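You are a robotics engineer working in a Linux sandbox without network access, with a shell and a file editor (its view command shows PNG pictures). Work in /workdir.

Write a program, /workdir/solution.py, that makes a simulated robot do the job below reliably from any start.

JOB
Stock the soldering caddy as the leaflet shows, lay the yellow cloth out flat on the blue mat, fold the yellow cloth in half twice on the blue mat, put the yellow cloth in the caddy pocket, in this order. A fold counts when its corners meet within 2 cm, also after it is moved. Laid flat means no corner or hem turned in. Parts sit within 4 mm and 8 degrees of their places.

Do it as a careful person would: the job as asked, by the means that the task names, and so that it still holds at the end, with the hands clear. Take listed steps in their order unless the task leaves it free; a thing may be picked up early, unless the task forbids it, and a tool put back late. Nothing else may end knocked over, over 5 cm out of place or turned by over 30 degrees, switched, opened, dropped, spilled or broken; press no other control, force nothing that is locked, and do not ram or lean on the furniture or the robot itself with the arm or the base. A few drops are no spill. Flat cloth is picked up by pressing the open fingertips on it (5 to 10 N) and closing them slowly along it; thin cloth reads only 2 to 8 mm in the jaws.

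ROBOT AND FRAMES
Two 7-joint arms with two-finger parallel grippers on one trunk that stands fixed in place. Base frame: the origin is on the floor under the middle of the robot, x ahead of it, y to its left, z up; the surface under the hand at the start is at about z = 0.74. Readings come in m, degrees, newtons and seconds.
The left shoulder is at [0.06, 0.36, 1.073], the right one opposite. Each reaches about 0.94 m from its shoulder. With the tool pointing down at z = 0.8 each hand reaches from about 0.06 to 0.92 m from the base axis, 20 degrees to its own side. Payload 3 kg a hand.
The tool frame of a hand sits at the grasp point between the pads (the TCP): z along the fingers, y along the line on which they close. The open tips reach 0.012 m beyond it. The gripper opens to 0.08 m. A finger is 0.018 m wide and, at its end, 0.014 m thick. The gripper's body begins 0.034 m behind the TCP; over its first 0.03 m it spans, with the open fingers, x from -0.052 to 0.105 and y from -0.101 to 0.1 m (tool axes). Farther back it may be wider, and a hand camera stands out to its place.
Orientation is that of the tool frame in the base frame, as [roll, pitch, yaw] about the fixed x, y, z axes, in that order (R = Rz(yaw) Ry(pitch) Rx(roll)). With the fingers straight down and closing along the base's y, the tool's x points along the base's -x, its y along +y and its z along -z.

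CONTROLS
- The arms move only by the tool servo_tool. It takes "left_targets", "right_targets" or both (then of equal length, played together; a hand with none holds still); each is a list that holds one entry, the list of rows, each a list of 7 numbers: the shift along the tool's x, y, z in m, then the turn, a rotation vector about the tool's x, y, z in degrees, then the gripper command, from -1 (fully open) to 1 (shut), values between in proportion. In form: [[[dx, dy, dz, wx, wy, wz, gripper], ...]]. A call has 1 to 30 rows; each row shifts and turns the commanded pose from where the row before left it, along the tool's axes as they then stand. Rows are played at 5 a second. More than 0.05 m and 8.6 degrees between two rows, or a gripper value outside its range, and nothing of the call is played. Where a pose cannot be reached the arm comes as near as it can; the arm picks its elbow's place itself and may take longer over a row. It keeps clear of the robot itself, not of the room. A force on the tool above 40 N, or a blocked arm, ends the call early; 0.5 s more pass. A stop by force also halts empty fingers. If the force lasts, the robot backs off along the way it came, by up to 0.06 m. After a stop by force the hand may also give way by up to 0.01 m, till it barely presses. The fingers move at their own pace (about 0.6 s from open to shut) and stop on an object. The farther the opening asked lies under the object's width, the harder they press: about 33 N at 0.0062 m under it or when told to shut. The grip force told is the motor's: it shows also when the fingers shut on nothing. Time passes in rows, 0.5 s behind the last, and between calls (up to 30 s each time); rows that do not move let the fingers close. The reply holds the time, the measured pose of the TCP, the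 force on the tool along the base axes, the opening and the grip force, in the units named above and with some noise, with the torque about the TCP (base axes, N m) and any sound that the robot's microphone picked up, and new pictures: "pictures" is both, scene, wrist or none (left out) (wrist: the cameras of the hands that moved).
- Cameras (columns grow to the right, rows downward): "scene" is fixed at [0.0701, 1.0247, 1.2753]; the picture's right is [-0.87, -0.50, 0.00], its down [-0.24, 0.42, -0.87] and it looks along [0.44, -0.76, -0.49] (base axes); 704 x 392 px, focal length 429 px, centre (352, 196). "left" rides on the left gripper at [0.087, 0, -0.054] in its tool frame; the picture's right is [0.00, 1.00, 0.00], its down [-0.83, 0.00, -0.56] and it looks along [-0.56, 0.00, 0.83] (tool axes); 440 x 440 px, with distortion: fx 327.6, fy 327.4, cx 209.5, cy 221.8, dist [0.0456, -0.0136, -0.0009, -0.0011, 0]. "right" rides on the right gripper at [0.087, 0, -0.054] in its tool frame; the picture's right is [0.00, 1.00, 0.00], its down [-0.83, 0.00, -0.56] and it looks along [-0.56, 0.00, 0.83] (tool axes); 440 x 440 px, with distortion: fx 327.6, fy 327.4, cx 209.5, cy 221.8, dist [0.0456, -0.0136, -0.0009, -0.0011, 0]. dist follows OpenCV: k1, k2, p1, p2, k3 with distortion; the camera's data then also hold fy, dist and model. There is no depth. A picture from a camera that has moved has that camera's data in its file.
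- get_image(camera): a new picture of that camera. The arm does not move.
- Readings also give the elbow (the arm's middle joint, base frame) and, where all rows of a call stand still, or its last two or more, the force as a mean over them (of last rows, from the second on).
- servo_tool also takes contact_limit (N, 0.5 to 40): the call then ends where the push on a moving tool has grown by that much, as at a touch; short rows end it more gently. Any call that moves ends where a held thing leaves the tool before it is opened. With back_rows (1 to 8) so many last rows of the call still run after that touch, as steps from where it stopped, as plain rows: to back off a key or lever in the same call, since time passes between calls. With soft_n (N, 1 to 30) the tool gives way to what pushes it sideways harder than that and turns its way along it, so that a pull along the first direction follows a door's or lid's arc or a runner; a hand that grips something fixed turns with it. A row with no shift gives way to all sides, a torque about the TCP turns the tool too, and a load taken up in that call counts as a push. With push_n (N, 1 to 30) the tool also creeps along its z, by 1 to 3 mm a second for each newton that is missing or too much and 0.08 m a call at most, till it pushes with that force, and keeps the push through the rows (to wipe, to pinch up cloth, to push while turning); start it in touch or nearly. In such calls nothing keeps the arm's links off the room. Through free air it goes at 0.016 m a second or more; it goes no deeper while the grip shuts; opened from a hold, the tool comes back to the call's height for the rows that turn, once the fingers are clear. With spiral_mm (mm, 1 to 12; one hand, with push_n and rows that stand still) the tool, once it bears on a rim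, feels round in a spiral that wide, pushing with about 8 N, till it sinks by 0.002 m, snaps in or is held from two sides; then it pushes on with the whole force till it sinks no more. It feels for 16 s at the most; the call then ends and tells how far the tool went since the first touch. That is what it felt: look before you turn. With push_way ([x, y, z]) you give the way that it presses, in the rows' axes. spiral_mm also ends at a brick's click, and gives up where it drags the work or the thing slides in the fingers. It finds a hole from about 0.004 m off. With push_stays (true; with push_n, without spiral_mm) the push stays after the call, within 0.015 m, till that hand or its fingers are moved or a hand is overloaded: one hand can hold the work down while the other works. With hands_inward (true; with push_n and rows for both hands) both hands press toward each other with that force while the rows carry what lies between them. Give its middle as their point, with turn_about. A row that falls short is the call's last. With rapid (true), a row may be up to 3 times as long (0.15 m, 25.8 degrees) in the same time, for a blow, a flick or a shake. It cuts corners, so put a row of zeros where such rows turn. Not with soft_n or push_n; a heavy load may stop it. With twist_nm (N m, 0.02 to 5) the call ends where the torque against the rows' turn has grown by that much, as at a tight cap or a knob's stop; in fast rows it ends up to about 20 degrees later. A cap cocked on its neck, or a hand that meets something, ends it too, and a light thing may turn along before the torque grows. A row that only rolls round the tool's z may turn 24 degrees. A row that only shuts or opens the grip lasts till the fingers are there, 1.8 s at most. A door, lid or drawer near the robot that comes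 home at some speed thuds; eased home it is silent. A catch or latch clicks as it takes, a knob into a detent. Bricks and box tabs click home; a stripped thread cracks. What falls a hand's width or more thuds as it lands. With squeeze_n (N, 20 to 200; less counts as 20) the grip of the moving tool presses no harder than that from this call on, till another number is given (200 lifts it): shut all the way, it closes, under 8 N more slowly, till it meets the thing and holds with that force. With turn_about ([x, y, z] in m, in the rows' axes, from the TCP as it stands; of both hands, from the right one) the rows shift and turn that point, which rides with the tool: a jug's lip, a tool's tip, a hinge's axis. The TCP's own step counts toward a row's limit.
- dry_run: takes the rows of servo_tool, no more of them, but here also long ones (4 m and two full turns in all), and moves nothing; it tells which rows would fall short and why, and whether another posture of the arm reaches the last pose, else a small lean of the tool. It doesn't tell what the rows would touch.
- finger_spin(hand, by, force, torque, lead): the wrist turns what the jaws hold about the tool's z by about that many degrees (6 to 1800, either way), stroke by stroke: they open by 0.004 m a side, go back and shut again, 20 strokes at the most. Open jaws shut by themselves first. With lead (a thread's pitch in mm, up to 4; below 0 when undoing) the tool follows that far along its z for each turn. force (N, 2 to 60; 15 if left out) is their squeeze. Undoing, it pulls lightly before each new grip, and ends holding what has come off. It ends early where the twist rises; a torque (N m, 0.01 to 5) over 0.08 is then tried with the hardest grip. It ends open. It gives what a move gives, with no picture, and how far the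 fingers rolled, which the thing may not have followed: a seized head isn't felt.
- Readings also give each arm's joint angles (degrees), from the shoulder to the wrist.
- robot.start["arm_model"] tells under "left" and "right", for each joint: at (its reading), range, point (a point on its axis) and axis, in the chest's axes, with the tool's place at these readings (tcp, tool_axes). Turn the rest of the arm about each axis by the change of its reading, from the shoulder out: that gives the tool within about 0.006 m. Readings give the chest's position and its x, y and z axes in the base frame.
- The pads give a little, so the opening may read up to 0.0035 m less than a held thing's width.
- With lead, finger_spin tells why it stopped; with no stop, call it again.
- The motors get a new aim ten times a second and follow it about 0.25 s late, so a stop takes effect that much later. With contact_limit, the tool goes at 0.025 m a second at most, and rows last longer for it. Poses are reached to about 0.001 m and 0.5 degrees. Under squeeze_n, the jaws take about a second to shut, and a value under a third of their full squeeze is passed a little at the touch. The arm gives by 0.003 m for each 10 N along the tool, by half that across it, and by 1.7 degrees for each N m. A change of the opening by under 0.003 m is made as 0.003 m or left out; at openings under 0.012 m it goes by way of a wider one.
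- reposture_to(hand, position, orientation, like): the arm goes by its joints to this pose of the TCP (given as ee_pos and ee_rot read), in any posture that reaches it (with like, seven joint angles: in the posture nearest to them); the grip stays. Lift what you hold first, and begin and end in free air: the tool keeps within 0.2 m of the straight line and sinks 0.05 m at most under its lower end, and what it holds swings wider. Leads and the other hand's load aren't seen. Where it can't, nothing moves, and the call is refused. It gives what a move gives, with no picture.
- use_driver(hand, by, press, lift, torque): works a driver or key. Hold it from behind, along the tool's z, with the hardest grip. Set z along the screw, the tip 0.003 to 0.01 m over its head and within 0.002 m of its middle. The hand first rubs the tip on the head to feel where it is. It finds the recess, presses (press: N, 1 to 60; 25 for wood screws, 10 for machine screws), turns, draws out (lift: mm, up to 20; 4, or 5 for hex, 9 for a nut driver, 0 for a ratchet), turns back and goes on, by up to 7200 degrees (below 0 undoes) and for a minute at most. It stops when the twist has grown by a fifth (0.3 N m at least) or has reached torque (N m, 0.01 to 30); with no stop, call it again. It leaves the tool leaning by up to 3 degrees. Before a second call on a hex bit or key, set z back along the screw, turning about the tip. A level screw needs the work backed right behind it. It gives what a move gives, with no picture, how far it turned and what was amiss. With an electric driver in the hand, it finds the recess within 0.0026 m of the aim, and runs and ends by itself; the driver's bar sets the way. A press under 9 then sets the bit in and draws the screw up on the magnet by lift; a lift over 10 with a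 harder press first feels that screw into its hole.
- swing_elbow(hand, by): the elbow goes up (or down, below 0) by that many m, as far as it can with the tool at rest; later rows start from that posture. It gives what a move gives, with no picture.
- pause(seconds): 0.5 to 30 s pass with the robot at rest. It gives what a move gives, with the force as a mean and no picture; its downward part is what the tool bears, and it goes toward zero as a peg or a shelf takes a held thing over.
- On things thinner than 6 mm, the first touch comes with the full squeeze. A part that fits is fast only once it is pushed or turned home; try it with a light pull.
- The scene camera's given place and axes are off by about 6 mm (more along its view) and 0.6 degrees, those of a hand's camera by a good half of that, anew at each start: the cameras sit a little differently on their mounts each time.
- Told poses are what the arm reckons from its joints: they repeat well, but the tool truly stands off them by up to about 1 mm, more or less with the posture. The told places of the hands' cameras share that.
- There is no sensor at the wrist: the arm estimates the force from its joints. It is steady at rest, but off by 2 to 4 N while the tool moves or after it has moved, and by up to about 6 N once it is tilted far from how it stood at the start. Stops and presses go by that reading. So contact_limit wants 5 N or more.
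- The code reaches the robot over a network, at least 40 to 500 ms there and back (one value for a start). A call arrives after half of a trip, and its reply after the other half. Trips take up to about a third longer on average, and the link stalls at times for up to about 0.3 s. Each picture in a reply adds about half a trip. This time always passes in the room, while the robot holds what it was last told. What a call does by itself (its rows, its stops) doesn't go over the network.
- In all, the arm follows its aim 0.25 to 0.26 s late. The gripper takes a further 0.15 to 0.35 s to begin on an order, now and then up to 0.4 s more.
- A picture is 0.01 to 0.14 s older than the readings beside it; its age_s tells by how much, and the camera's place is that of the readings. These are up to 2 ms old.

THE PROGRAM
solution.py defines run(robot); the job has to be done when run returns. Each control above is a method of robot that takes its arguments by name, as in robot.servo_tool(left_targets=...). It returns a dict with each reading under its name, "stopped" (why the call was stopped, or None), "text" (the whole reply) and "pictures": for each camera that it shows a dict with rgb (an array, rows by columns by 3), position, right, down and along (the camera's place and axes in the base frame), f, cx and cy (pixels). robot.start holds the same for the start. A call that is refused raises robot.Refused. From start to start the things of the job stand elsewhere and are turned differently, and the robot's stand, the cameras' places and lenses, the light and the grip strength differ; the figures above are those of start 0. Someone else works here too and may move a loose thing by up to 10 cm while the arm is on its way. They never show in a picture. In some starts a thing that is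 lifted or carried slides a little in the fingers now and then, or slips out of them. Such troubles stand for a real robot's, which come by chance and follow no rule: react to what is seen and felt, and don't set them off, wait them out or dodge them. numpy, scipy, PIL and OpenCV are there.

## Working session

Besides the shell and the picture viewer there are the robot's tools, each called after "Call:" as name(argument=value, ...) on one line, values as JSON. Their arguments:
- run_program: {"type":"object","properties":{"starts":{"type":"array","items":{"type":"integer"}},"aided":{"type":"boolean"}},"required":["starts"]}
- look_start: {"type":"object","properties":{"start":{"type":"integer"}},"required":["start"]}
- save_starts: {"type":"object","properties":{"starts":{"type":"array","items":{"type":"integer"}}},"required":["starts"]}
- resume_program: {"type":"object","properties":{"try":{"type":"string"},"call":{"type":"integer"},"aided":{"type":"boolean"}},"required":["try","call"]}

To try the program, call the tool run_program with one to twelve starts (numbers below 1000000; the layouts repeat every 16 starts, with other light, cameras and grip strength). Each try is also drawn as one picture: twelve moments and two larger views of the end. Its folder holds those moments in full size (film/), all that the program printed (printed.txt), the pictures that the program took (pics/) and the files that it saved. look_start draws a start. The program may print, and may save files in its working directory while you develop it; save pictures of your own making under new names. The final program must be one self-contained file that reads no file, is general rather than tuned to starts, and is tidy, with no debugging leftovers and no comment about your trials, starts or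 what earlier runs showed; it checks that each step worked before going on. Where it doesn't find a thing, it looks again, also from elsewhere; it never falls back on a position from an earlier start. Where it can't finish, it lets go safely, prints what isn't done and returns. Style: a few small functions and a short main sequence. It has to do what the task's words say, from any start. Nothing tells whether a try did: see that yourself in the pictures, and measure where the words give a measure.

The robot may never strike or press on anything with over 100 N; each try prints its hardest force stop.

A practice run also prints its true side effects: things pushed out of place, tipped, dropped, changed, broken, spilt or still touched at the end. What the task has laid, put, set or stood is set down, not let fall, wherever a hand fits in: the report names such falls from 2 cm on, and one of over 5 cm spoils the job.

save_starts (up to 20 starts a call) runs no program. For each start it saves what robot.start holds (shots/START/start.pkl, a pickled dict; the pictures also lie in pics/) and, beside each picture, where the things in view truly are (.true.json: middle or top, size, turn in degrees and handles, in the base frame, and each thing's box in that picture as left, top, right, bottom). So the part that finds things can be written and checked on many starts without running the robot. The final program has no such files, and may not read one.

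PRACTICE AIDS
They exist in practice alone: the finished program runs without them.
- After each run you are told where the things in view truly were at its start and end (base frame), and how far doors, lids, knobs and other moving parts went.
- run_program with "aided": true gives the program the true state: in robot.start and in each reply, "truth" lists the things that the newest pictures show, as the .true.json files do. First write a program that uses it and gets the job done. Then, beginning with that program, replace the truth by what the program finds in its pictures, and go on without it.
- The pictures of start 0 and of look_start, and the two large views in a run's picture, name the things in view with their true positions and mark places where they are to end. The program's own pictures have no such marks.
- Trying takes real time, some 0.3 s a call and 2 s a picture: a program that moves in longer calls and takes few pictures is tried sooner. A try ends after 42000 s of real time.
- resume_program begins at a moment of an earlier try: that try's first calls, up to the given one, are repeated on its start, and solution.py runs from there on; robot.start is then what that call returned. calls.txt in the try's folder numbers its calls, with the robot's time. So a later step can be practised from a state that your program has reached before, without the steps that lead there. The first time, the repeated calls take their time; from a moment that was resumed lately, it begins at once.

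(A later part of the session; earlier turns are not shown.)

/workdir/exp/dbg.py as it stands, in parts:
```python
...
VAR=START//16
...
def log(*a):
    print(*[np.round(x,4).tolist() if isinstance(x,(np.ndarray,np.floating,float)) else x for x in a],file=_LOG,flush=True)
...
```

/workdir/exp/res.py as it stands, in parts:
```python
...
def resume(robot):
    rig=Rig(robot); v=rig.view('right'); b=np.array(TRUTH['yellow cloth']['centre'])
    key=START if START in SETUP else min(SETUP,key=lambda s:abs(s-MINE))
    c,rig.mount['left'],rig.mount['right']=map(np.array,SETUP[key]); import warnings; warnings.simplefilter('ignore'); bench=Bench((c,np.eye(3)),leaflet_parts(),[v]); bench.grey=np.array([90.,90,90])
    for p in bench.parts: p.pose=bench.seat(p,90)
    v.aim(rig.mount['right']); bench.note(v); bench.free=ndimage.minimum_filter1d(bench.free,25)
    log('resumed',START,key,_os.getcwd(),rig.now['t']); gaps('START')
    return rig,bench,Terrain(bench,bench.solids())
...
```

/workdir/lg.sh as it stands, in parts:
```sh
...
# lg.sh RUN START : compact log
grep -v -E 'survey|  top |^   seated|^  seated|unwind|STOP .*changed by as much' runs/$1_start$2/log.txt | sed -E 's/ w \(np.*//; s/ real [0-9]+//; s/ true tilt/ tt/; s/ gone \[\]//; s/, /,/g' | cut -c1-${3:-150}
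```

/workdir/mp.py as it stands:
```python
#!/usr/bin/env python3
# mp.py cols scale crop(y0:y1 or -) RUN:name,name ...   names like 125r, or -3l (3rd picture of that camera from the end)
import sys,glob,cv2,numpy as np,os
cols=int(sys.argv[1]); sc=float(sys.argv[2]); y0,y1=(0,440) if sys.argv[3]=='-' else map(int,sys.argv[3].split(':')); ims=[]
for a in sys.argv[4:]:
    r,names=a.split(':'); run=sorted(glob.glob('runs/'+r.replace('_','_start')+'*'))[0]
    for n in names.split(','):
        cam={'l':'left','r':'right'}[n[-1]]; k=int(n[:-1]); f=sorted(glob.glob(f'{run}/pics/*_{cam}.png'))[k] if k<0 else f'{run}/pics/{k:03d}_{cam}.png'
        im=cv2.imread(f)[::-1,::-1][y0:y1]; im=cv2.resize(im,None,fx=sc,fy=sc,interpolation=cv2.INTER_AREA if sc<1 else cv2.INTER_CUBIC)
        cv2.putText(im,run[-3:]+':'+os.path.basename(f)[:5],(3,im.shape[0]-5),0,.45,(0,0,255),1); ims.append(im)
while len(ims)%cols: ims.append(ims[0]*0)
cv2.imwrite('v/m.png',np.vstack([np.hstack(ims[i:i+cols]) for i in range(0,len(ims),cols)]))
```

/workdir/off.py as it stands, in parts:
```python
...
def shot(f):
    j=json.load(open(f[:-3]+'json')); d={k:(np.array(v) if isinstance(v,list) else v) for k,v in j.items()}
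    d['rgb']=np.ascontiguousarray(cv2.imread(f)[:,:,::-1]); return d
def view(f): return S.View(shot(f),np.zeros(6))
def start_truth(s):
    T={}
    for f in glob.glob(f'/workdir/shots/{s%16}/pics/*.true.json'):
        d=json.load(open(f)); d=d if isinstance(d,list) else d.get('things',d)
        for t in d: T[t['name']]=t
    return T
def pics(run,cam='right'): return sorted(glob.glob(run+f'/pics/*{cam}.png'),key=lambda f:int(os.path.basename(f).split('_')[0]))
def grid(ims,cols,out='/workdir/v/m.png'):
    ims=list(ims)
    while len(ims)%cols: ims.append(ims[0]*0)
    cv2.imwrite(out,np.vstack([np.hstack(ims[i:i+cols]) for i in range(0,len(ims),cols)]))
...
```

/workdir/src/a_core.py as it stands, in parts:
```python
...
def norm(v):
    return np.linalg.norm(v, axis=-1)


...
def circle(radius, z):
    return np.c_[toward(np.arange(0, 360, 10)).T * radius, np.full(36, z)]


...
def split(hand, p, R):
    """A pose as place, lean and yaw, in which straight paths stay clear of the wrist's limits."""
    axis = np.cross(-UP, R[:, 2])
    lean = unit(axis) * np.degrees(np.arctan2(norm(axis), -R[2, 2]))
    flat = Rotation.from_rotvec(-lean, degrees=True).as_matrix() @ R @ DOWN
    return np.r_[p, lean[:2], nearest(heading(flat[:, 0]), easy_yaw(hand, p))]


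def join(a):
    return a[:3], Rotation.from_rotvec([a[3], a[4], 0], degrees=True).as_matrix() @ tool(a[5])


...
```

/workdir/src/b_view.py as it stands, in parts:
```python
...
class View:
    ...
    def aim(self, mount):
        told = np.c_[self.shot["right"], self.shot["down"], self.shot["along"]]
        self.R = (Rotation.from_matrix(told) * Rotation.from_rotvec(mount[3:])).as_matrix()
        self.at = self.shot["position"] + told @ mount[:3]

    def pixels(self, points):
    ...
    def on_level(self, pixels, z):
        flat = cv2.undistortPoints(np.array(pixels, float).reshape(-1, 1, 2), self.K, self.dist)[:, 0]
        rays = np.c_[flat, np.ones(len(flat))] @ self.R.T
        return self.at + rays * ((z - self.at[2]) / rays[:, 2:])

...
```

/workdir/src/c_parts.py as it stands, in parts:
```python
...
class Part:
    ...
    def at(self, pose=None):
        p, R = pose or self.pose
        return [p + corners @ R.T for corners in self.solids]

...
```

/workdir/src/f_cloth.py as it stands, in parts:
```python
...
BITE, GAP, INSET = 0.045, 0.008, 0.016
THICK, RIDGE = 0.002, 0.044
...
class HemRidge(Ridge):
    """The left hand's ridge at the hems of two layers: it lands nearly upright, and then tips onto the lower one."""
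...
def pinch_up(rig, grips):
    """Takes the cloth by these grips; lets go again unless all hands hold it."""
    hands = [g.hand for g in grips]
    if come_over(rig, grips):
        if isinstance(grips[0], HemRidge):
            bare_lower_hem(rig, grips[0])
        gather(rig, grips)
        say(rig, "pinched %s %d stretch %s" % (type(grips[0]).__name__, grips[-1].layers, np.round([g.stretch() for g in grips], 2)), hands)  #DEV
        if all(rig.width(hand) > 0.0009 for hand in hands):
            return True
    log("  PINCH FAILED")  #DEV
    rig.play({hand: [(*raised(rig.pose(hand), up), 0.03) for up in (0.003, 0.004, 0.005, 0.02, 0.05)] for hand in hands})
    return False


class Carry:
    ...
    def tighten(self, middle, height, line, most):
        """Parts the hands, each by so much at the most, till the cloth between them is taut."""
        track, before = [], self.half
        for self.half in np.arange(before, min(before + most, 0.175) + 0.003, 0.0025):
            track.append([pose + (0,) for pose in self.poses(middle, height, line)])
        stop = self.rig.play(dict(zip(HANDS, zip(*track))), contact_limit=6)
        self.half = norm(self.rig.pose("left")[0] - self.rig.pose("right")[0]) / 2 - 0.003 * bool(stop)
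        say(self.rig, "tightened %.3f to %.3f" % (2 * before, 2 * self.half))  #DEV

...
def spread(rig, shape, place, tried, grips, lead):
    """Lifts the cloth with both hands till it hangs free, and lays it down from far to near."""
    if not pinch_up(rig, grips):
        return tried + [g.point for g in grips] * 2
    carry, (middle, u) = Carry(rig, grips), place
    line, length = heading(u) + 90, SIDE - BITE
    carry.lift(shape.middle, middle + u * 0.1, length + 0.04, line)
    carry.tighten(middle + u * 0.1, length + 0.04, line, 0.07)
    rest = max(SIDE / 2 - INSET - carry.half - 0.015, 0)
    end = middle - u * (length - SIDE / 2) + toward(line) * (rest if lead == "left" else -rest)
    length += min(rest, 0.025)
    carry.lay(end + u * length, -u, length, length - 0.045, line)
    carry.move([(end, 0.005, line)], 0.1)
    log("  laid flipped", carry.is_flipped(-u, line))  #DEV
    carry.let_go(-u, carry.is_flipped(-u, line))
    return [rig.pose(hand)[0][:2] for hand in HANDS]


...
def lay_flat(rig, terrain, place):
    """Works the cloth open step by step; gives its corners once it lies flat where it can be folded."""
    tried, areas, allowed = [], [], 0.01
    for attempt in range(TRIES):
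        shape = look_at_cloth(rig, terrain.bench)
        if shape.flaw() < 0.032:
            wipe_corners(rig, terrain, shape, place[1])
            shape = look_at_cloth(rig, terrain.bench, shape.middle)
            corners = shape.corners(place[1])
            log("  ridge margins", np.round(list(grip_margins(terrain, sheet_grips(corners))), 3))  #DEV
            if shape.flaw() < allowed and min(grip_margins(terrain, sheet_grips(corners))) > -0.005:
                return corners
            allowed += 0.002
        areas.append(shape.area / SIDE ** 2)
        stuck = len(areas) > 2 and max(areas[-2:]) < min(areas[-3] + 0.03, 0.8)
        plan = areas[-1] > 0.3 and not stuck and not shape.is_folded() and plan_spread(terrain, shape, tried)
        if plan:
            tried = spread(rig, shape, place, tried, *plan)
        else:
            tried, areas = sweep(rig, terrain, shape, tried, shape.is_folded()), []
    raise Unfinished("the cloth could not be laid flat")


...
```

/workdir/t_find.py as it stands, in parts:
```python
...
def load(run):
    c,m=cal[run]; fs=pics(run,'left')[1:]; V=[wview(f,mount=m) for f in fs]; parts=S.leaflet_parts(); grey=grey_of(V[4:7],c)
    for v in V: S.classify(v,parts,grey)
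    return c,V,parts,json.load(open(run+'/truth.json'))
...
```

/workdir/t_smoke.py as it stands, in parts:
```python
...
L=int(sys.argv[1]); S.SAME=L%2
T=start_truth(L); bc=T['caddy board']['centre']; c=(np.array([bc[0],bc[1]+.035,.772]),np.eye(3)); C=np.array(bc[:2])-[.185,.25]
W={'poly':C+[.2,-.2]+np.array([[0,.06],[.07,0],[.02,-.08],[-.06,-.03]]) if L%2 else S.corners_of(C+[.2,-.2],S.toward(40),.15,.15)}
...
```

```bash
cd /workdir
cat > lc.sh <<'E'
#!/bin/bash
# lc.sh RUN START.. : compact cloth log
R=$1; shift
for s in "$@"; do echo "== $s"; python3 - runs/${R}_start$s/log.txt <<'P'
import sys,re,numpy as np
out=''
for l in open(sys.argv[1]):
    l=l.rstrip()
    if l.startswith(('state','close')):
        c=np.array(eval(l[6:l.index(' open')])); o=l.split('open ')[1].split()[0]
        if l.startswith('state'): out+='\n%s'%o
        elif float(o)>.6: out+=' >%s'%o
        if float(o)>.85: out+=' z%s s%d'%(''.join('%d,'%round((z-.74)*1000) for z in c[:,2])[:-1],1000*min(np.linalg.norm(c[i]-c[i-1]) for i in range(4)))
    elif l.startswith('  flat?'):
        a=re.findall(r'-?[0-9.]+(?:e-?\d+)?',l[7:]); a=list(map(float,a))
        if a[0]>.84: out+=' [a%.2f %d,%d m%d d%d]'%(a[0],a[1]*1000,a[2]*1000,max(a[3:7])*1000,a[7]*1000)
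    elif l.startswith('  plan'): out+=' P%.1f'%float(l.split()[1])
    elif l.startswith('  sweep'): out+=' SW'+l.split()[1][0]+('top' if 'True' in l else '')
    elif l.startswith('pinched'): out+=' w'+'/'.join('%.1f'%(float(x)*1000) for x in re.findall(r' w ([0-9.]+)',l))
    elif l.startswith('tightened'): a=l.split(); out+=' T%s-%s'%(a[1][2:],a[3][2:])
    elif 'laid flipped' in l: out+=' F' if 'True' in l else ' N'
    elif 'PINCH FAILED' in l: out+=' FAILED'
    elif l.startswith('  STOP'): out+=' !left' if 'left the tool' in l else '' if 'changed by as much' in l else ' !force'
    elif l.startswith('  SHORT'): out+=' short'
    elif l.startswith('  wipe'): out+='~' if float(l.split()[-1])>0 else '~x'
    elif 'ridge margins' in l: out+=' rm%d'%(1000*min(eval(l[l.index('['):])))
    elif l.startswith('AIM'): out+='\n   '+l.replace('.0,',',').replace('.0]',']').replace(', ',',')[:70]
    elif l.startswith(('ONCE','TWICE','POCKET','stack gaps')): out+=' '+re.sub(r' xy .*\]\] ',' ',l).replace(', ',',').split(' top')[0]
    elif 'folded?' in l: out+=l.replace('.0,',',').replace('.0]',']').replace(', ',',')[1:]
print(out[1:])
P
done
E
chmod +x lc.sh; ./lc.sh 038 576 578 580 582 593 595 600 602 619 623 631 637
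```

```text
== 576
short
0.32
0.32 P0.1 w3.3/4.4 T112-179 F
0.46 P1.0 short w4.8/3.3 T163-174 F
0.52 SWr w2.6
0.48 P0.2 w3.1/3.3 T191-228 F
0.7 P1.7 short w3.7/3.3 T251-259 F short
0.96 z11,8,1,5 s286 [a0.96 287,290 m5 d4]~~~~ >0.96 z11,8,1,4 s287 rm43 [a0.97 291,290 m5 d4]
   AIM off [1.7,2.2] len [292,293] z [11,8,4,1] w 0.044 open 0.96 w2.2/2.2 T255-258 ONCE gaps [5,26,276,281,294,299] z [14,1,5,7] folded? [3.1,-0,1,0.2] missing [4,1,1,1] 0.999
   AIM off [147.2,-139.9] len [5,18] z [5,7,14,1] w 0.044 open 0.51 w2.9/2.2 T119-128 TWICE gaps [15,18,22,24,34,37] z [12,3,1,3] folded? [3.9,5.2,2.7,-1.7] missing [7,5,1,3] 1.021 short w2.4/2.0 stack gaps [14,17,21,24,33,36] z [10,3,1,3] POCKET gaps [23,36,149,159,165,172] z [34,20,1,22]
== 578
short
0.29
0.29 SWr w3.4
0.32 P-0.1 !left w6.5/0.0 FAILED
0.33 P-0.1 w2.3/3.0 T196-256 F short
0.5 P1.0 w8.0/0.0 FAILED short
0.47 P0.2 !left w3.0/4.6 T183-227 N
0.44 SWr w3.4 short
0.27 SWr w6.5 short
0.32 P0.6 !left w4.2/3.4 T142-272 F
0.39 P0.1 short !force w4.6/3.0 T249-263 N
== 580
0.32
0.32 P-0.2 w1.8/2.6 T110-157 N
0.72 P1.0 !left w2.9/2.3 T187-235 F
0.86 z1,12,8,2 s256 [a0.86 289,260 m35 d27] P2.7 w2.9/2.9 T260-273 F
1.0 z6,1,11,16 s288 [a0.98 289,295 m4 d2]~~~~x >1.0 z6,1,10,15 s289 rm-6 [a1.00 292,296 m3 d2] P1.8 !force w1.8/3.1 T273-283 N
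0.98 z5,1,1,12 s280 [a0.97 288,295 m10 d9]~~~~ >0.99 z4,1,7,12 s290 rm7 [a0.99 291,296 m3 d4]
   AIM off [0.4,-0.3] len [292,295] z [4,12,7,1] w 0.044 open 0.99 w2.3/0.0 FAILED
0.95 z5,1,8,12 s260 [a0.94 280,295 m16 d15]~ short~~~ >0.95 z4,1,8,12 s262 rm2 [a0.95 280,297 m10 d10] P2.2 !force !force w2.9/3.4 T269-274 N
0.9 z1,1,7,12 s236 [a0.91 268,294 m3 d3]~~~~x >0.91 z1,4,7,12 s232 rm-6 [a0.91 266,296 m3 d3] P2.2 !left w7.8/5.2 !left T267-297 F short
0.32 SWr w6.5
== 582
short
0.24
0.24 SWr w3.5
0.32 P0.2 w3.9/3.4 T158-241 N
0.31 SWr w3.6
0.37 P-0.0 w2.7/2.3 T149-170 F
0.56 P0.5 w2.9/3.2 T171-234 F
0.96 z15,10,10,1 s264 [a0.96 293,288 m19 d15]~~~~ short >1.0 z12,1,10,1 s282 rm-6 [a1.00 294,293 m7 d5] P0.6 w2.9/2.7 T150-154 F
0.83 P1.1 w2.5/2.6 T147-158 F
0.69 P0.5 w8.7/3.6 T139-135 F
0.57 SWr w2.6
== 593
short short
0.28
0.28 SWr w6.0 short
0.54 P-0.0 w3.6/3.8 T193-219 N
0.67 P1.1 w2.8/2.8 T188-197 F
0.93 z15,1,7,10 s258 [a0.93 294,276 m17 d13]~~~~ >0.96 z10,1,6,8 s268 rm27 [a0.95 297,280 m9 d9] P2.7 w2.2/3.4 T277-286 N
0.97 z1,1,6,3 s275 [a0.97 288,295 m12 d10]~~~~ short >1.0 z5,1,4,3 s292 rm38 [a1.00 294,296 m3 d3]
   AIM off [0,1.5] len [296,295] z [4,3,5,1] w 0.044 open 1.0 w2.8/2.8 T260-262 short ONCE gaps [2,4,296,296,296,296] z [9,7,1,5] folded? [4.4,1.9,2.5,1] missing [4,4,2,0] 1.01
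   AIM off [-0.6,-0.8] len [296,296] z [7,1,5,9] w 0.044 open 0.51 w5.6/2.0 T121-130 TWICE gaps [5,10,11,13,14,16] z [1,1,1,10] folded? [6.3,1.3,5.3,1.5] missing [6,4,3,5] 1.033 w6.4/4.0 stack gaps [5,11,11,13,16,16] z [1,1,2,9] POCKET gaps [9,11,12,15,20,21] z [15,15,15,22]
== 595
short
0.22
0.22 SWr w4.5
0.36 P0.6 w4.2/7.8 T200-217 F
0.58 P1.3 !left w2.5/4.5 T218-233 F
0.98 z3,15,5,1 s279 [a0.97 289,291 m10 d10]~~~~ >0.98 z1,4,4,1 s279 rm28 [a0.98 292,294 m16 d11] P1.1 w3.6/2.8 T204-216 F
0.97 z10,1,7,19 s282 [a0.96 285,293 m13 d8]~~~~x >0.98 z7,2,10,18 s283 rm30 [a0.99 291,295 m11 d7]
   AIM off [-3.6,1.6] len [285,286] z [18,10,2,7] w 0.044 open 0.98 short w2.5/2.2 T257-254 ONCE gaps [16,21,285,286,291,293] z [23,9,1,21] folded? [2.4,-1.1,-0,-1.2] missing [2,4,1,0] 0.987
   AIM off [-0.3,-2.8] len [292,285] z [1,23,21,9] w 0.044 open 0.5 w4.5/2.2 T117-126 TWICE gaps [13,16,25,31,31,31] z [1,4,28,31] folded? [2.9,-1.3,3.7,0.1] missing [6,8,3,5] 0.998 w6.2/3.6 stack gaps [14,16,20,28,28,29] z [1,4,23,28] POCKET gaps [13,14,17,26,26,31] z [15,21,34,45]
== 600
short
0.25
0.25 SWr w4.0 short
0.3 SWr w7.1 short
0.36 P-0.3 w6.5/6.2 T137-138 N short
0.53 P1.1 !left w7.1/2.5 T174-201 F
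0.96 z2,1,1,1 s271 [a0.95 290,287 m16 d11]~~~ short~ >0.98 z2,1,1,1 s275 rm-6 [a0.98 292,291 m12 d9] P1.4 w11.5/3.4 T255-268 F
0.96 z9,10,5,19 s261 [a0.95 285,293 m18 d12]~~~~ >0.97 z7,9,4,20 s269 rm1 [a0.97 289,293 m12 d8] P1.1 w3.4/3.1 T204-216 F
0.98 z6,2,1,1 s289 [a0.96 287,291 m7 d7]~~~~ >0.98 z6,2,1,1 s289 rm-6 [a0.98 292,292 m3 d6] P2.5 !left w3.1/2.8 T270-285 F
0.99 z4,8,16,13 s274 [a0.98 291,293 m12 d11]~~~~ >1.0 z4,8,11,19 s280 rm0 [a0.99 293,293 m5 d2]
   AIM off [-0.4,-6.2] len [290,280] z [8,11,19,4] w 0.044 open 1.0 w3.1/2.5 T254-256 ONCE gaps [23,26,287,289,296,300] z [1,1,22,21] folded? [3.5,1.3,-2.9,0.6] missing [7,7,2,4] 0.989
   AIM off [2.6,-3.7] len [296,289] z [1,1,22,21] w 0.044 open 0.5 w2.2/2.2 T120-128 TWICE gaps [32,64,75,85,112,114] z [1,1,22,1] folded? [3.4,29.4,21.5,7.7] missing [3,10,13,13] 1.187
== 602
short
0.28
0.28 SWr w2.9
0.49 P-0.1 !force w2.9/2.5 !force T202-226 N
0.84 P1.5 w2.9/4.3 T233-270 F
0.94 z1,13,14,13 s277 [a0.94 282,289 m11 d10]~~~~ >0.96 z1,11,11,13 s279 rm19 [a0.96 286,290 m8 d8]
   AIM off [4.4,0.2] len [285,288] z [11,11,13,1] w 0.044 open 0.96 w2.2/2.9 T251-253 ONCE gaps [12,15,289,296,296,303] z [1,1,11,14] folded? [4.7,2.8,1,-1.1] missing [4,4,2,1] 1.005
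   AIM off [148.6,-147.2] len [7,6] z [1,14,1,11] w 0.044 open 0.52 w1.8/2.2 T119-128 TWICE gaps [11,49,88,92,96,100] z [1,1,13,4] folded? [0.4,38,29.3,4.2] missing [2,3,23,14] 1.196
0.31 P0.3 w2.9/3.6 T140-142 F
0.36 P-0.2 !force w2.2/4.0 T121-181 N
0.41 P0.6 w4.3/3.2 T119-131 F
0.7 P0.5 !force !force !force w2.9/3.2 T225-274 N
0.89 z1,9,1,1 s255 [a0.89 266,291 m10 d6]~~~~ >0.91 z1,8,1,1 s247 rm39 [a0.91 265,293 m4 d6] P1.8 !force !force w10.1/2.5 T274-283 N
== 619
short
0.2
0.2 SWr w3.8
0.36 P0.6 !left w4.6/3.0 T201-239 N
0.37 P-0.3 !left w3.4/3.8 T153-160 N
0.3 SWr w4.2 short
0.47 P0.0 !force w3.4/3.4 !force T189-183 N
0.55 P1.2 short w2.7/3.0 T168-168 F
0.81 P1.2 w3.0/3.0 T181-183 N
0.72 P1.0 w3.8/6.5 T219-255 N
0.91 z1,2,1,1 s248 [a0.91 273,291 m21 d15]~~~~ >0.91 z1,2,1,1 s250 rm19 [a0.91 267,295 m5 d4] P2.8 w2.3/2.7 T256-267 F
== 623
0.31
0.31 SWr w3.6
0.38 P0.8 w3.6/4.0 T199-213 F
0.49 P1.0 !left w4.4/2.8 T167-224 F
0.88 z1,1,14,1 s249 [a0.87 286,274 m38 d28] P1.4 !force !force w3.2/2.8 T252-266 N
0.96 z1,8,1,6 s278 [a0.94 281,293 m6 d9]~ short~~~ >0.97 z1,1,7,6 s287 rm6 [a0.97 284,294 m5 d3] P2.6 w2.8/4.0 T254-272 F
0.98 z14,5,1,13 s287 [a0.96 281,295 m4 d3]~~~~x >0.99 z13,5,1,11 s289 rm-6 [a0.99 290,296 m3 d2] P1.9 !force !force w1.6/4.0 T270-271 N
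0.9 z12,1,1,10 s242 [a0.89 267,293 m13 d13]~~~~ >0.87 z12,1,1,10 s214 rm-6 [a0.89 255,296 m4 d2] P2.4 !force w3.6/3.2 T270-273 N
0.96 z7,1,1,9 s281 [a0.95 281,295 m7 d6]~~~~ >0.97 z10,1,1,9 s289 rm6 [a0.97 283,295 m4 d3]
   AIM off [1.2,0.6] len [289,292] z [1,9,10,1] w 0.052 open 0.97 w3.2/2.4 T257-275 ONCE gaps [3,5,297,297,297,298] z [12,9,7,12] folded? [5.2,-0.2,2.7,-1] missing [4,3,1,0] 0.999
   AIM off [-0.4,0.1] len [297,297] z [9,12,7,12] w 0.052 open 0.51 w6.4/4.0 T120-130 TWICE gaps [6,8,11,17,19,21] z [1,1,8,12] folded? [5.2,0.6,5.2,-0.8] missing [5,4,1,4] 1.024 w6.4/4.8 stack gaps [8,12,15,17,18,20] z [1,1,8,14] POCKET gaps [4,17,66,69,80,83] z [16,15,20,21]
== 631
short
0.25
0.25 SWl w4.6 short
0.3 SWr w3.4
0.38 P0.1 !left w4.2/3.4 T178-197 N
0.83 P1.3 w2.7/9.5 T206-209 F
0.98 z10,12,7,18 s281 [a0.97 290,291 m7 d5]~~~~ >0.99 z5,11,7,14 s287 rm14 [a0.99 294,292 m3 d2]
   AIM off [2.1,-0.4] len [288,292] z [14,7,5,11] w 0.052 open 0.99 w2.7/2.7 T257-258 ONCE gaps [11,14,293,294,294,295] z [1,15,12,1] folded? [4.3,1.6,0.5,1] missing [4,3,2,1] 1.0
   AIM off [-146.9,147] len [1,1] z [1,12,1,15] w 0.052 open 0.51 w5.3/1.9 T118-127 TWICE gaps [10,12,36,39,42,45] z [2,1,10,1] folded? [7.6,14.9,11.1,9.2] missing [6,3,18,9] 1.102
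0.29 SWr w3.0
0.35 P-0.2 w3.8/4.2 T180-207 N short
0.52 P0.8 !force w2.7/2.7 T258-273 N
0.95 z12,5,1,1 s246 [a0.94 286,292 m26 d22]~~~~x >0.94 z1,4,1,1 s278 rm0 [a0.94 281,289 m5 d7] P1.9 w2.7/2.7 T262-280 F
== 637
0.27
0.27 SWr w3.6 short
0.36 P0.4 w3.0/4.6 T193-229 N
0.42 P0.5 w3.0/1.7 T244-271 F
0.91 z8,1,1,1 s252 [a0.91 283,286 m31 d23]~~~~ >0.92 z5,1,1,1 s255 rm-1 [a0.96 289,292 m18 d25] P2.4 !force !force w2.6/10.2 !left T272-313 N
0.33 SWr w4.6
0.33 P0.1 w3.0/0.0 FAILED
0.31 P-0.2 w2.0/5.0 T215-284 N
0.54 P0.5 short w2.6/1.7 T213-278 F
0.66 P1.5 w2.3/3.3 T244-280 F
```

```bash
cd /workdir; cat > t_seq.py <<'E'
# rectified wide pictures at each 'state' with true corners and planned grips. t_seq.py RUN size ncols starts...
from off import *
import re
Z,N=int(sys.argv[2]),int(sys.argv[3]); rows=[]
for s in sys.argv[4:]:
    s,_,k=s.partition(':'); k=int(k or 0); run='runs/%s_start%s'%(sys.argv[1],s); b=np.array(start_truth(int(s))['caddy board']['centre'][:2])-[.185,.25]
    T=open(run+'/log.txt').read(); st=T.split('\nstate')[1:]
    mount=np.array(eval(re.search(r'SETUP \d+ (.*)',T)[1])[2])
    fs=[f for f in pics(run)[1:] if (v:=view(f)).R[2,2]<-.85 and abs(v.at[2]-1.21)<.008 and abs(v.at[1]-b[1]+.2)<.02 and abs(v.at[0]-b[0]-.075)<.02]
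    ims=[]
    for l,f in list(zip(st,fs))[1+k:1+k+N]:
        c=np.array(eval(l[:l.index(' open')])); v=view(f); v.aim(mount); m=b+[.23,-.21]; h=.23
        gx,gy=np.meshgrid(np.linspace(h,-h,Z),np.linspace(h,-h,Z),indexing='ij'); P=np.stack([gx+m[0],gy+m[1],gx*0+.744],-1)
        q=v.pixels(P).astype(np.float32); im=cv2.remap(v.shot['rgb'][:,:,::-1],q[...,0],q[...,1],cv2.INTER_AREA).astype(float)
        y=im[...,2]>im[...,0]*1.5; im[y]*=(np.clip(1+(im[y][:,2]/np.median(im[y][:,2])-1)*1.5,.2,1.6)*190/np.median(im[y][:,2]))[:,None]; im=np.uint8(np.clip(im,0,255))
        px=lambda w:(int((m[1]+h-w[1])/2/h*Z),int((m[0]+h-w[0])/2/h*Z))
        for p in c: cv2.circle(im,px(v.on_level(v.pixels(p),.744)[0]),2,(0,0,255),-1)
        g=re.search(r'  plan \S+ \w+ (\[\[.*\]\])',l); w=re.search(r'  sweep \w+ (\[.*\])',l)
        for p in (eval(g[1]) if g else [eval(w[1])] if w else []): cv2.circle(im,px(p),5,(255,255,255),1)
        cv2.putText(im,s+' '+os.path.basename(f)[:3],(2,10),0,.35,(255,255,255),1); ims.append(im)
    rows+=ims+[ims[0]*0]*(N-len(ims))
grid(rows,N)
E
python3 t_seq.py 038 170 9 578 582 619 637 600 602:4 576; grep -h "ridge margins" runs/038_start{580,582,600,623}/log.txt | cut -c1-80
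```

```text
  ridge margins [0.104, 0.019, 0.279, 0.057, -0.006]
  ridge margins [0.122, 0.011, 0.288, 0.067, 0.007]
  ridge margins [0.119, 0.013, 0.291, 0.065, 0.002]
  ridge margins [0.113, 0.031, 0.281, 0.059, -0.006]
  ridge margins [0.233, -0.006, 0.285, 0.057, -0.006]
  ridge margins [0.129, 0.033, 0.254, 0.087, -0.006]
  ridge margins [0.115, 0.001, 0.271, 0.077, 0.001]
  ridge margins [0.118, 0.031, 0.268, 0.071, -0.006]
  ridge margins [0.112, 0.01, 0.28, 0.067, 0.0]
  ridge margins [0.181, 0.022, 0.286, 0.021, 0.006]
  ridge margins [0.17, 0.032, 0.289, 0.007, -0.006]
  ridge margins [0.21, 0.042, 0.255, 0.023, -0.006]
  ridge margins [0.176, 0.02, 0.289, 0.015, 0.006]
```

View /workdir/v/m.png

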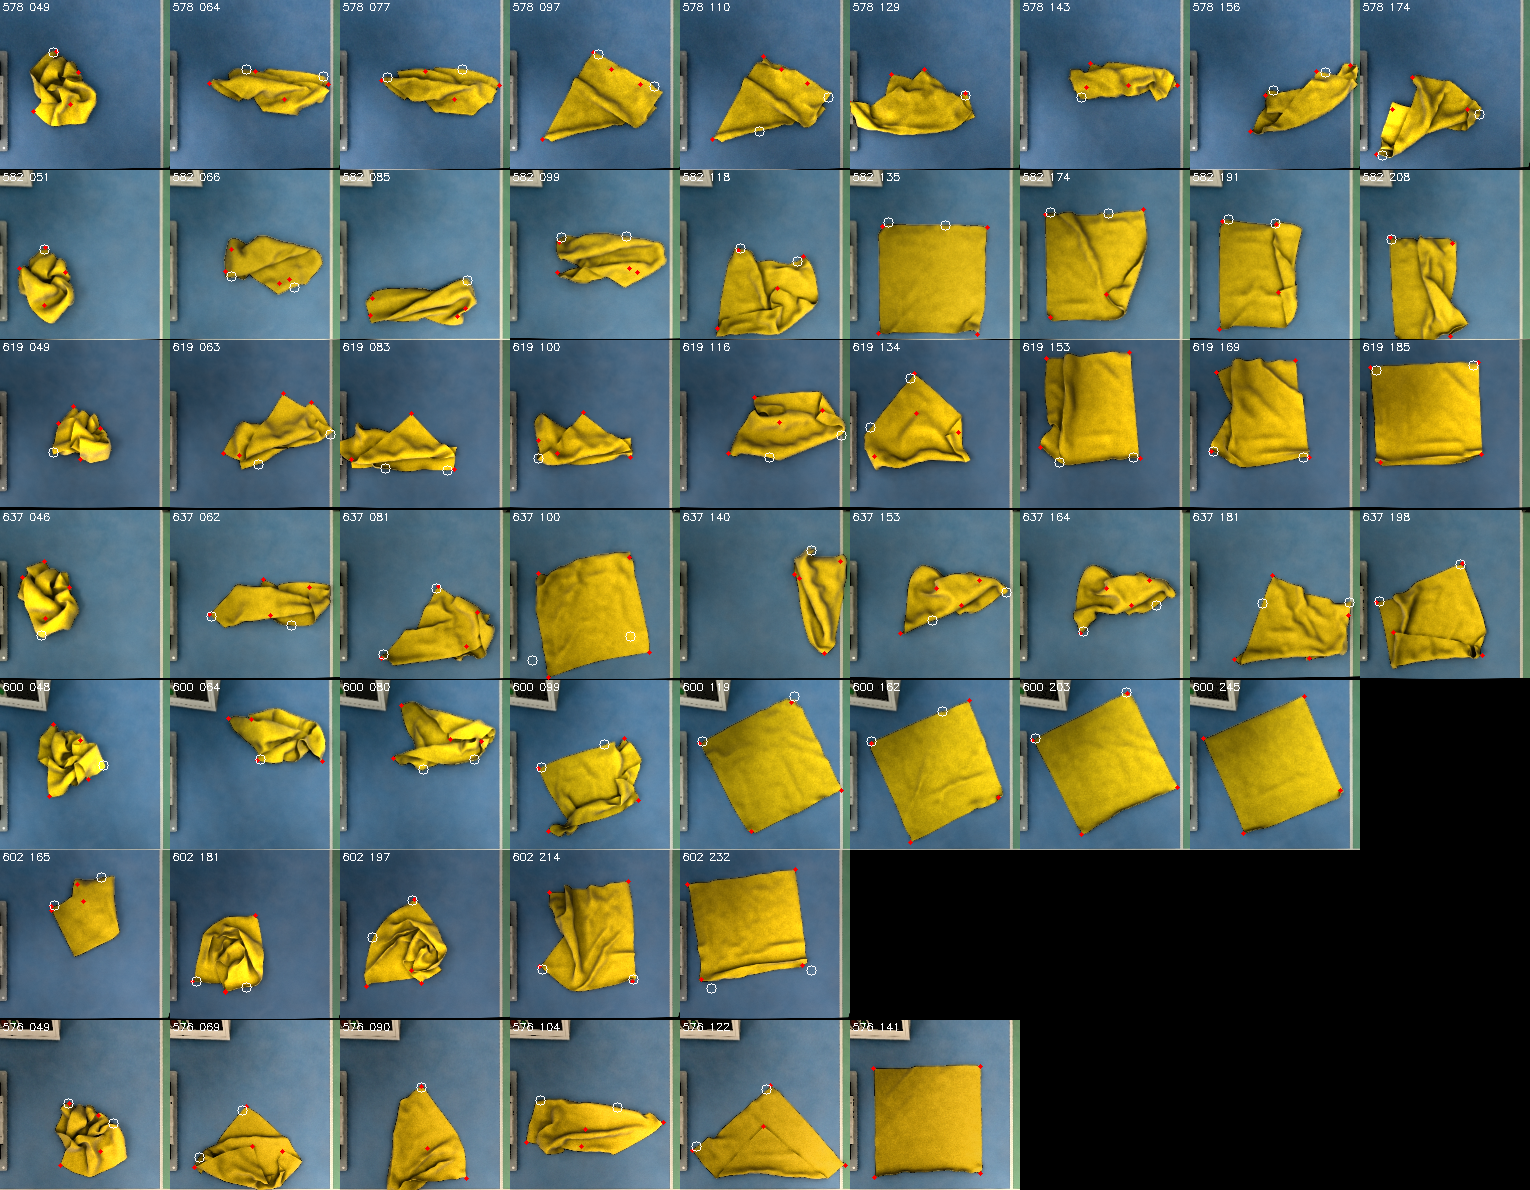

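```bash
cd /workdir; cat > t_track.py <<'E'
# each corner through the folds. t_track.py RUN starts..
import sys,re,numpy as np,glob
def P(l):
    return np.c_[np.array(eval(re.search(r' xy (\[\[.*?\]\])',l)[1])),eval(re.search(r' z (\[.*?\])',l)[1])].astype(float)
for s in sys.argv[2:]:
    L=open('runs/%s_start%s/log.txt'%(sys.argv[1],s)).read().split('\n'); flat=None
    for i,l in enumerate(L):
        if l.startswith('close'):
            c=np.array(eval(l[6:l.index(' open')]))
            if float(l.split('open ')[1].split()[0])>.85: flat=(c-[0,0,.74])*1000
        if l.startswith('ONCE'):
            q=flat-flat.mean(0); o=[int(np.argmax(q[:,:2]@d)) for d in ((-1,.8),(.8,1),(1,-.8),(-.8,-1))]; c=P(l)[o]
            print(s,'flat z NL FL FR NR',flat[o,2].round().astype(int).tolist(),end=' ')
            u=c[0,:2]+c[1,:2]-c[2,:2]-c[3,:2]; u/=np.linalg.norm(u); A=np.c_[u,[-u[1],u[0]]]
            print('| once far-near (along,across)',((c[[1,2],:2]-c[[0,3],:2])@A).round().astype(int).tolist(),'z',c[:,2].astype(int).tolist())
        if l.startswith(('TWICE','POCKET','stack gaps','down','carried')):
            c=P(l)[o]; h=0
            if not l.startswith(('POCKET','down','carried')): h=np.radians(float([k for k in L if k.startswith('  place')][2].split('] ')[1].split()[0]))
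            A=np.array([[np.cos(h),-np.sin(h)],[np.sin(h),np.cos(h)]]); q=np.c_[(c[:,:2]-c[:,:2].mean(0))@A,c[:,2]]
            print('    ',l.split()[0],'u,v,z',str(q.round().astype(int).tolist()).replace(', ',','))
E
python3 t_track.py 038 576 593 595 600 602 623 631; for s in 576 623; do tail -14 runs/038_start$s/log.txt | cut -c1-190 | grep -v gaps; ls runs/038_start$s/pics | grep png | tail -14 | tr '\n' ' '; done
```

```text
576 flat z NL FL FR NR [11, 8, 1, 4] | once far-near (along,across) [[-18, -13], [-5, 0]] z [14, 1, 5, 7]
     TWICE u,v,z [[10,2,12],[0,-9,3],[11,12,1],[-21,-6,3]]
     stack u,v,z [[11,1,10],[0,-9,3],[10,12,1],[-21,-5,3]]
     carried u,v,z [[9,67,50],[8,-73,21],[-9,-86,1],[-7,93,50]]
     down u,v,z [[12,71,35],[9,-74,25],[-3,-83,1],[-19,87,23]]
     POCKET u,v,z [[13,72,34],[8,-76,20],[-3,-83,1],[-18,87,22]]
593 flat z NL FL FR NR [3, 4, 1, 5] | once far-near (along,across) [[0, 0], [0, 1]] z [5, 1, 7, 9]
     TWICE u,v,z [[1,-4,10],[5,5,1],[2,1,1],[-9,-2,1]]
     stack u,v,z [[3,-5,9],[5,5,2],[1,2,1],[-10,-1,1]]
     carried u,v,z [[15,-3,50],[5,4,42],[-9,3,44],[-11,-3,46]]
     down u,v,z [[8,-3,21],[9,5,15],[-4,2,15],[-12,-3,15]]
     POCKET u,v,z [[7,-5,22],[8,3,15],[-4,3,15],[-12,-1,15]]
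595 flat z NL FL FR NR [18, 10, 2, 7] | once far-near (along,across) [[1, 6], [6, -3]] z [21, 1, 9, 23]
     TWICE u,v,z [[4,-8,31],[3,7,28],[-2,7,4],[-4,-6,1]]
     stack u,v,z [[3,-7,28],[5,6,23],[-2,8,4],[-6,-7,1]]
     carried u,v,z [[19,-4,62],[1,7,51],[-5,2,54],[-16,-5,50]]
     down u,v,z [[0,-7,46],[7,7,34],[1,4,21],[-8,-4,15]]
     POCKET u,v,z [[1,-6,45],[7,6,34],[1,4,21],[-8,-4,15]]
600 flat z NL FL FR NR [11, 8, 4, 19] | once far-near (along,across) [[-3, 8], [-10, 14]] z [22, 1, 1, 21]
     TWICE u,v,z [[8,43,22],[29,-25,1],[-21,-65,1],[-16,47,1]]
602 flat z NL FL FR NR [11, 11, 1, 13] | once far-near (along,across) [[-6, 1], [-7, 2]] z [11, 1, 1, 14]
     TWICE u,v,z [[-5,42,13],[31,-45,1],[-18,-44,1],[-8,47,4]]
623 flat z NL FL FR NR [9, 1, 1, 10] | once far-near (along,across) [[-1, -1], [0, 1]] z [12, 7, 9, 12]
     TWICE u,v,z [[2,2,12],[5,5,8],[2,4,1],[-9,-10,1]]
     stack u,v,z [[-3,2,14],[7,4,8],[3,4,1],[-6,-10,1]]
     carried u,v,z [[-6,-2,13],[0,6,9],[0,6,1],[6,-10,1]]
     down u,v,z [[21,28,22],[22,32,19],[-22,-38,16],[-20,-22,17]]
     POCKET u,v,z [[24,27,21],[24,31,20],[-24,-37,15],[-22,-20,16]]
631 flat z NL FL FR NR [7, 14, 5, 11] | once far-near (along,across) [[1, 1], [-1, 1]] z [12, 1, 1, 15]
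     TWICE u,v,z [[5,17,10],[8,20,1],[-2,-23,2],[-11,-14,1]]
tightened 0.119 to 0.128 t 393.4 real 1845 | l [0.6705, -0.0854, 0.8999] F [2.4, -3.3, 1.3] w 0.0029 | r [0.7529, -0.183, 0.9002] F [-2.4, 3.5, 0.3] w 0.002
close [[0.622, -0.12, 0.752], [0.621, -0.135, 0.743], [0.616, -0.112, 0.741], [0.603, -0.147, 0.743]] open 0.26 top 0.766 
  folded? [3.9, 5.2, 2.7, -1.7] missing [7.0, 5.0, 1.0, 3.0] 1.021
  stack margins [0.254, 0.128, 0.012, 0.081, 0.069]
  SHORT 418.2 {'left': [-0.002, 0.002, 0.001, -0.209, 0.141, -0.221]}
pinched Pinch 4 stretch [0.25 0.13] t 427.4 real 2020 | l [0.5394, -0.208, 0.7558] F [-3.1, -0.5, 3.8] w 0.0024 | r [0.6103, -0.2838, 0.7613] F [-0.8, 0.8, 5.8] w 0.002
  pocket room [0.019999999552965164, 0.03099999949336052]
END t 446.1 real 2146 | l [0.5784, 0.3395, 1.0194] F [-0.1, 0.1, 1.7] w 0.0801 | r [0.6032, 0.0392, 1.0176] F [0.4, 0.8, 1.7] w 0.0799
192_left.png 192_right.png 197_right.png 203_left.png 203_right.png 205_left.png 205_right.png 206_left.png 206_right.png 207_left.png 207_right.png 208_left.png 208_right.png 212_right.png close [[0.625, -0.116, 0.741], [0.624, -0.099, 0.741], [0.626, -0.096, 0.748], [0.625, -0.1, 0.752]] open 0.27 top 0.762 
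  folded? [5.2, 0.6, 5.2, -0.8] missing [5.0, 4.0, 1.0, 4.0] 1.024
  stack margins [0.238, 0.126, 0.014, 0.083, 0.072]
pinched Pinch 4 stretch [0.24 0.13] t 626.8 real 2696 | l [0.5396, -0.1887, 0.7579] F [-3.5, -0.4, 8.5] w 0.0064 | r [0.6103, -0.2662, 0.7607] F [2.8, -4.5, 9.4] w 0.0048
  pocket room [0.024000000208616257, 0.027000000700354576]
  unwind left [-123.7, 43.7, 128.3, 152.2, -36.8, 63.6, -28.0] [34.9, -32.2, -31.7, 153.8, -19.8, 56.2, -41.5]
  unwind right [18.2, 20.3, 34.0, 100.5, -18.0, 84.3, -12.1] [65.7, 18.4, -19.8, 100.9, -2.7, 82.0, -23.4]
END t 652.3 real 2892 | l [0.43, 0.3407, 1.0203] F [-0.3, 1.2, 0.8] w 0.08 | r [0.4554, 0.0389, 1.0176] F [-0.1, -1.6, -0.8] w 0.08
285_left.png 285_right.png 289_right.png 295_left.png 295_right.png 296_left.png 296_right.png 297_left.png 297_right.png 298_left.png 298_right.png 299_left.png 299_right.png 305_right.png 
```

```bash
cd /workdir; ./mp.py 6 0.5 - 038_623:295l,295r,296l,296r,297l,305r 038_576:203l,203r,205l,205r,207l,212r; ls runs/038_start623; tail -14 runs/038_start623/calls.txt; python3 - <<'E'
import json
for k in (295,296,297,298):
    for h in('left','right'):
        j=json.load(open(f'/workdir/runs/038_start623/pics/{k}_{h}.json')); print(k,h,[round(x,3) for x in j['position']],[round(x,2) for x in j['along']],end=' | ')
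    print()
E
grep -E "place|stack gaps|carried" runs/038_start623/log.txt | cut -c1-130
```

```text
calls.txt
film
film.png
log.txt
pics
printed.txt
solution.py
247 619.0 s servo_tool
248 621.1 s servo_tool
249 624.7 s servo_tool
250 626.8 s servo_tool
251 628.1 s servo_tool
252 630.1 s servo_tool
253 635.8 s servo_tool
254 638.7 s servo_tool
255 640.2 s servo_tool
256 642.0 s servo_tool
257 647.9 s reposture_to
258 650.0 s servo_tool
259 652.3 s reposture_to
260 652.5 s get_image
295 left [0.475, -0.124, 0.802] [0.49, -0.42, -0.77] | 295 right [0.675, -0.343, 0.775] [-0.52, 0.68, -0.52] | 
296 left [0.479, -0.119, 0.829] [0.43, -0.46, -0.78] | 296 right [0.674, -0.34, 0.804] [-0.56, 0.64, -0.53] | 
297 left [0.484, -0.072, 0.846] [0.37, -0.51, -0.78] | 297 right [0.659, -0.318, 0.813] [-0.52, 0.67, -0.53] | 
298 left [0.398, 0.176, 0.826] [-0.01, -0.63, -0.78] | 298 right [0.398, -0.122, 0.794] [0.02, 0.85, -0.53] | 
  place [0.29, -0.16] 5.0 [0.011, 0.174, 0.015, 0.285, 0.017, 0.012, 0.472, 0.337, 0.206, 0.018, 0.014, 0.256, 0.127, 0.206, 0.035
  place [0.24, -0.205] 55.0 [0.027, 0.196, 0.06, 0.027, 0.082, 0.055, 0.191, 0.03, 0.165, 0.178, 0.24, 0.028, 0.147, 0.208, 0.096,
  place [0.35, -0.12] 40.0 [0.03, 0.229, 0.112, 0.016, 0.081, 0.073, 0.225, 0.141, 0.073, 0.02, 0.106, 0.186, 0.231, 0.073, 0.02, 
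stack gaps [8, 12, 15, 17, 18, 20] xy [[625, -113], [623, -96], [626, -94], [620, -102]] z [1, 1, 8, 14] top 25 open 0.23
carried gaps [8, 12, 16, 17, 19, 19] xy [[623, -115], [616, -100], [617, -99], [610, -108]] z [1, 1, 9, 13] top 52 open 0.21
```

View /workdir/v/m.png

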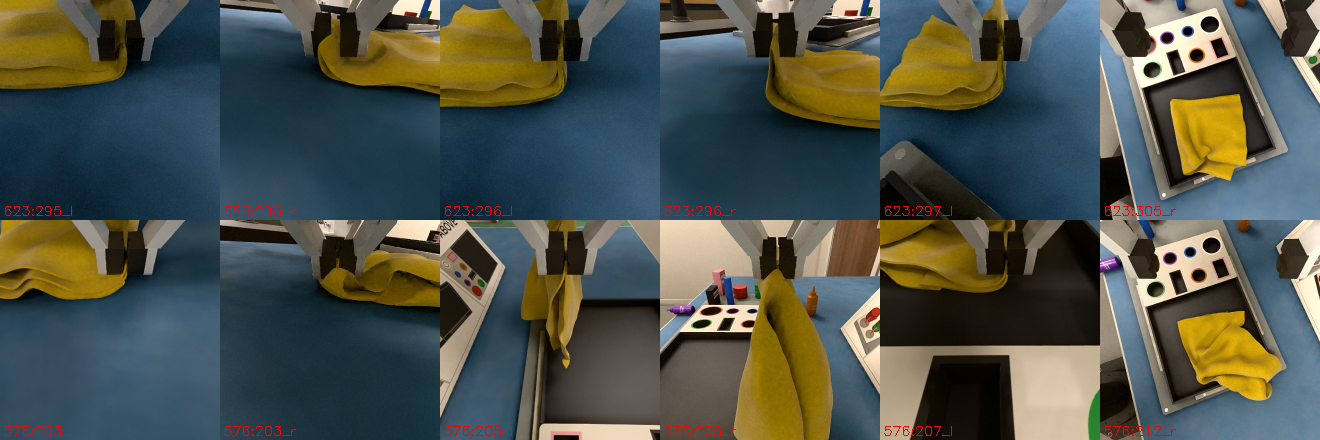

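```bash
cd /workdir
python3 - <<'E'
import re,glob,os,json
for s in (576,593,595,600,602,623,631):
    T=open(f'runs/038_start{s}/log.txt').read(); 
    fs=sorted(glob.glob(f'runs/038_start{s}/pics/*left.json'))
    low=[os.path.basename(f)[:3] for f in fs if (j:=json.load(open(f)))['position'][2]<.80 and j['along'][2]>-.68]
    print(s,low,re.findall(r'strip margins (.*)',T),re.findall(r'pinched HemRidge.*',T)[0][17:200])
E
```

```text
576 ['056', '187', '191'] ['[0.213, 0.12, 0.01, 0.082, 0.053]'] 2 stretch [0.23 0.14] t 387.7 real 1788 | l [0.4914, -0.2313, 0.7559] F [-0.7, -0.2, 5.8] w 0.0029 | r [0.5924, -0.2939, 0.7569] F [-1.0, 0.5, 5.6] w 0.0022
593 ['193', '198'] ['[0.132, 0.103, 0.031, 0.079, 0.058]'] 2 stretch [0.15 0.12] t 398.6 real 1679 | l [0.4544, -0.1573, 0.7565] F [-3.0, 0.7, 5.1] w 0.0056 | r [0.5629, -0.2111, 0.7568] F [-1.5, 1.4, 4.4] w 0.002
595 ['191', '195'] ['[0.19, 0.05, 0.026, 0.082, 0.05]'] 2 stretch [0.21 0.07] t 395.8 real 1642 | l [0.4306, -0.2458, 0.7562] F [0.3, 0.5, 5.2] w 0.0045 | r [0.5263, -0.3129, 0.7569] F [-0.1, 1.1, 5.7] w 0.0022
600 ['292', '297'] ['[0.154, 0.039, 0.04, 0.081, 0.039]'] 2 stretch [0.17 0.06] t 591.2 real 2401 | l [0.4164, -0.2118, 0.7545] F [0.3, 1.5, 5.2] w 0.0022 | r [0.5148, -0.2813, 0.7565] F [-3.5, 0.1, 5.6] w 0.0022
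602 ['151', '155'] ['[0.219, 0.051, 0.008, 0.075, 0.048]'] 2 stretch [0.24 0.07] t 294.7 real 1226 | l [0.4207, -0.2832, 0.7552] F [-1.1, 1.0, 5.0] w 0.0018 | r [0.523, -0.3433, 0.7563] F [-0.8, 0.0, 6.9] w 0.0022
623 ['279', '284'] ['[0.189, 0.044, 0.026, 0.08, 0.044]'] 2 stretch [0.21 0.06] t 590.7 real 2480 | l [0.4216, -0.2479, 0.7546] F [-1.3, 1.8, 5.7] w 0.0064 | r [0.5199, -0.3173, 0.7568] F [0.2, -1.4, 5.7] w 0.004
631 ['175', '179'] ['[0.185, 0.048, 0.027, 0.081, 0.048]'] 2 stretch [0.2  0.07] t 378.5 real 1648 | l [0.4271, -0.2413, 0.7559] F [-0.1, 1.8, 5.6] w 0.0053 | r [0.5248, -0.308, 0.7569] F [-2.7, 0.3, 7.6] w 0.0019
```

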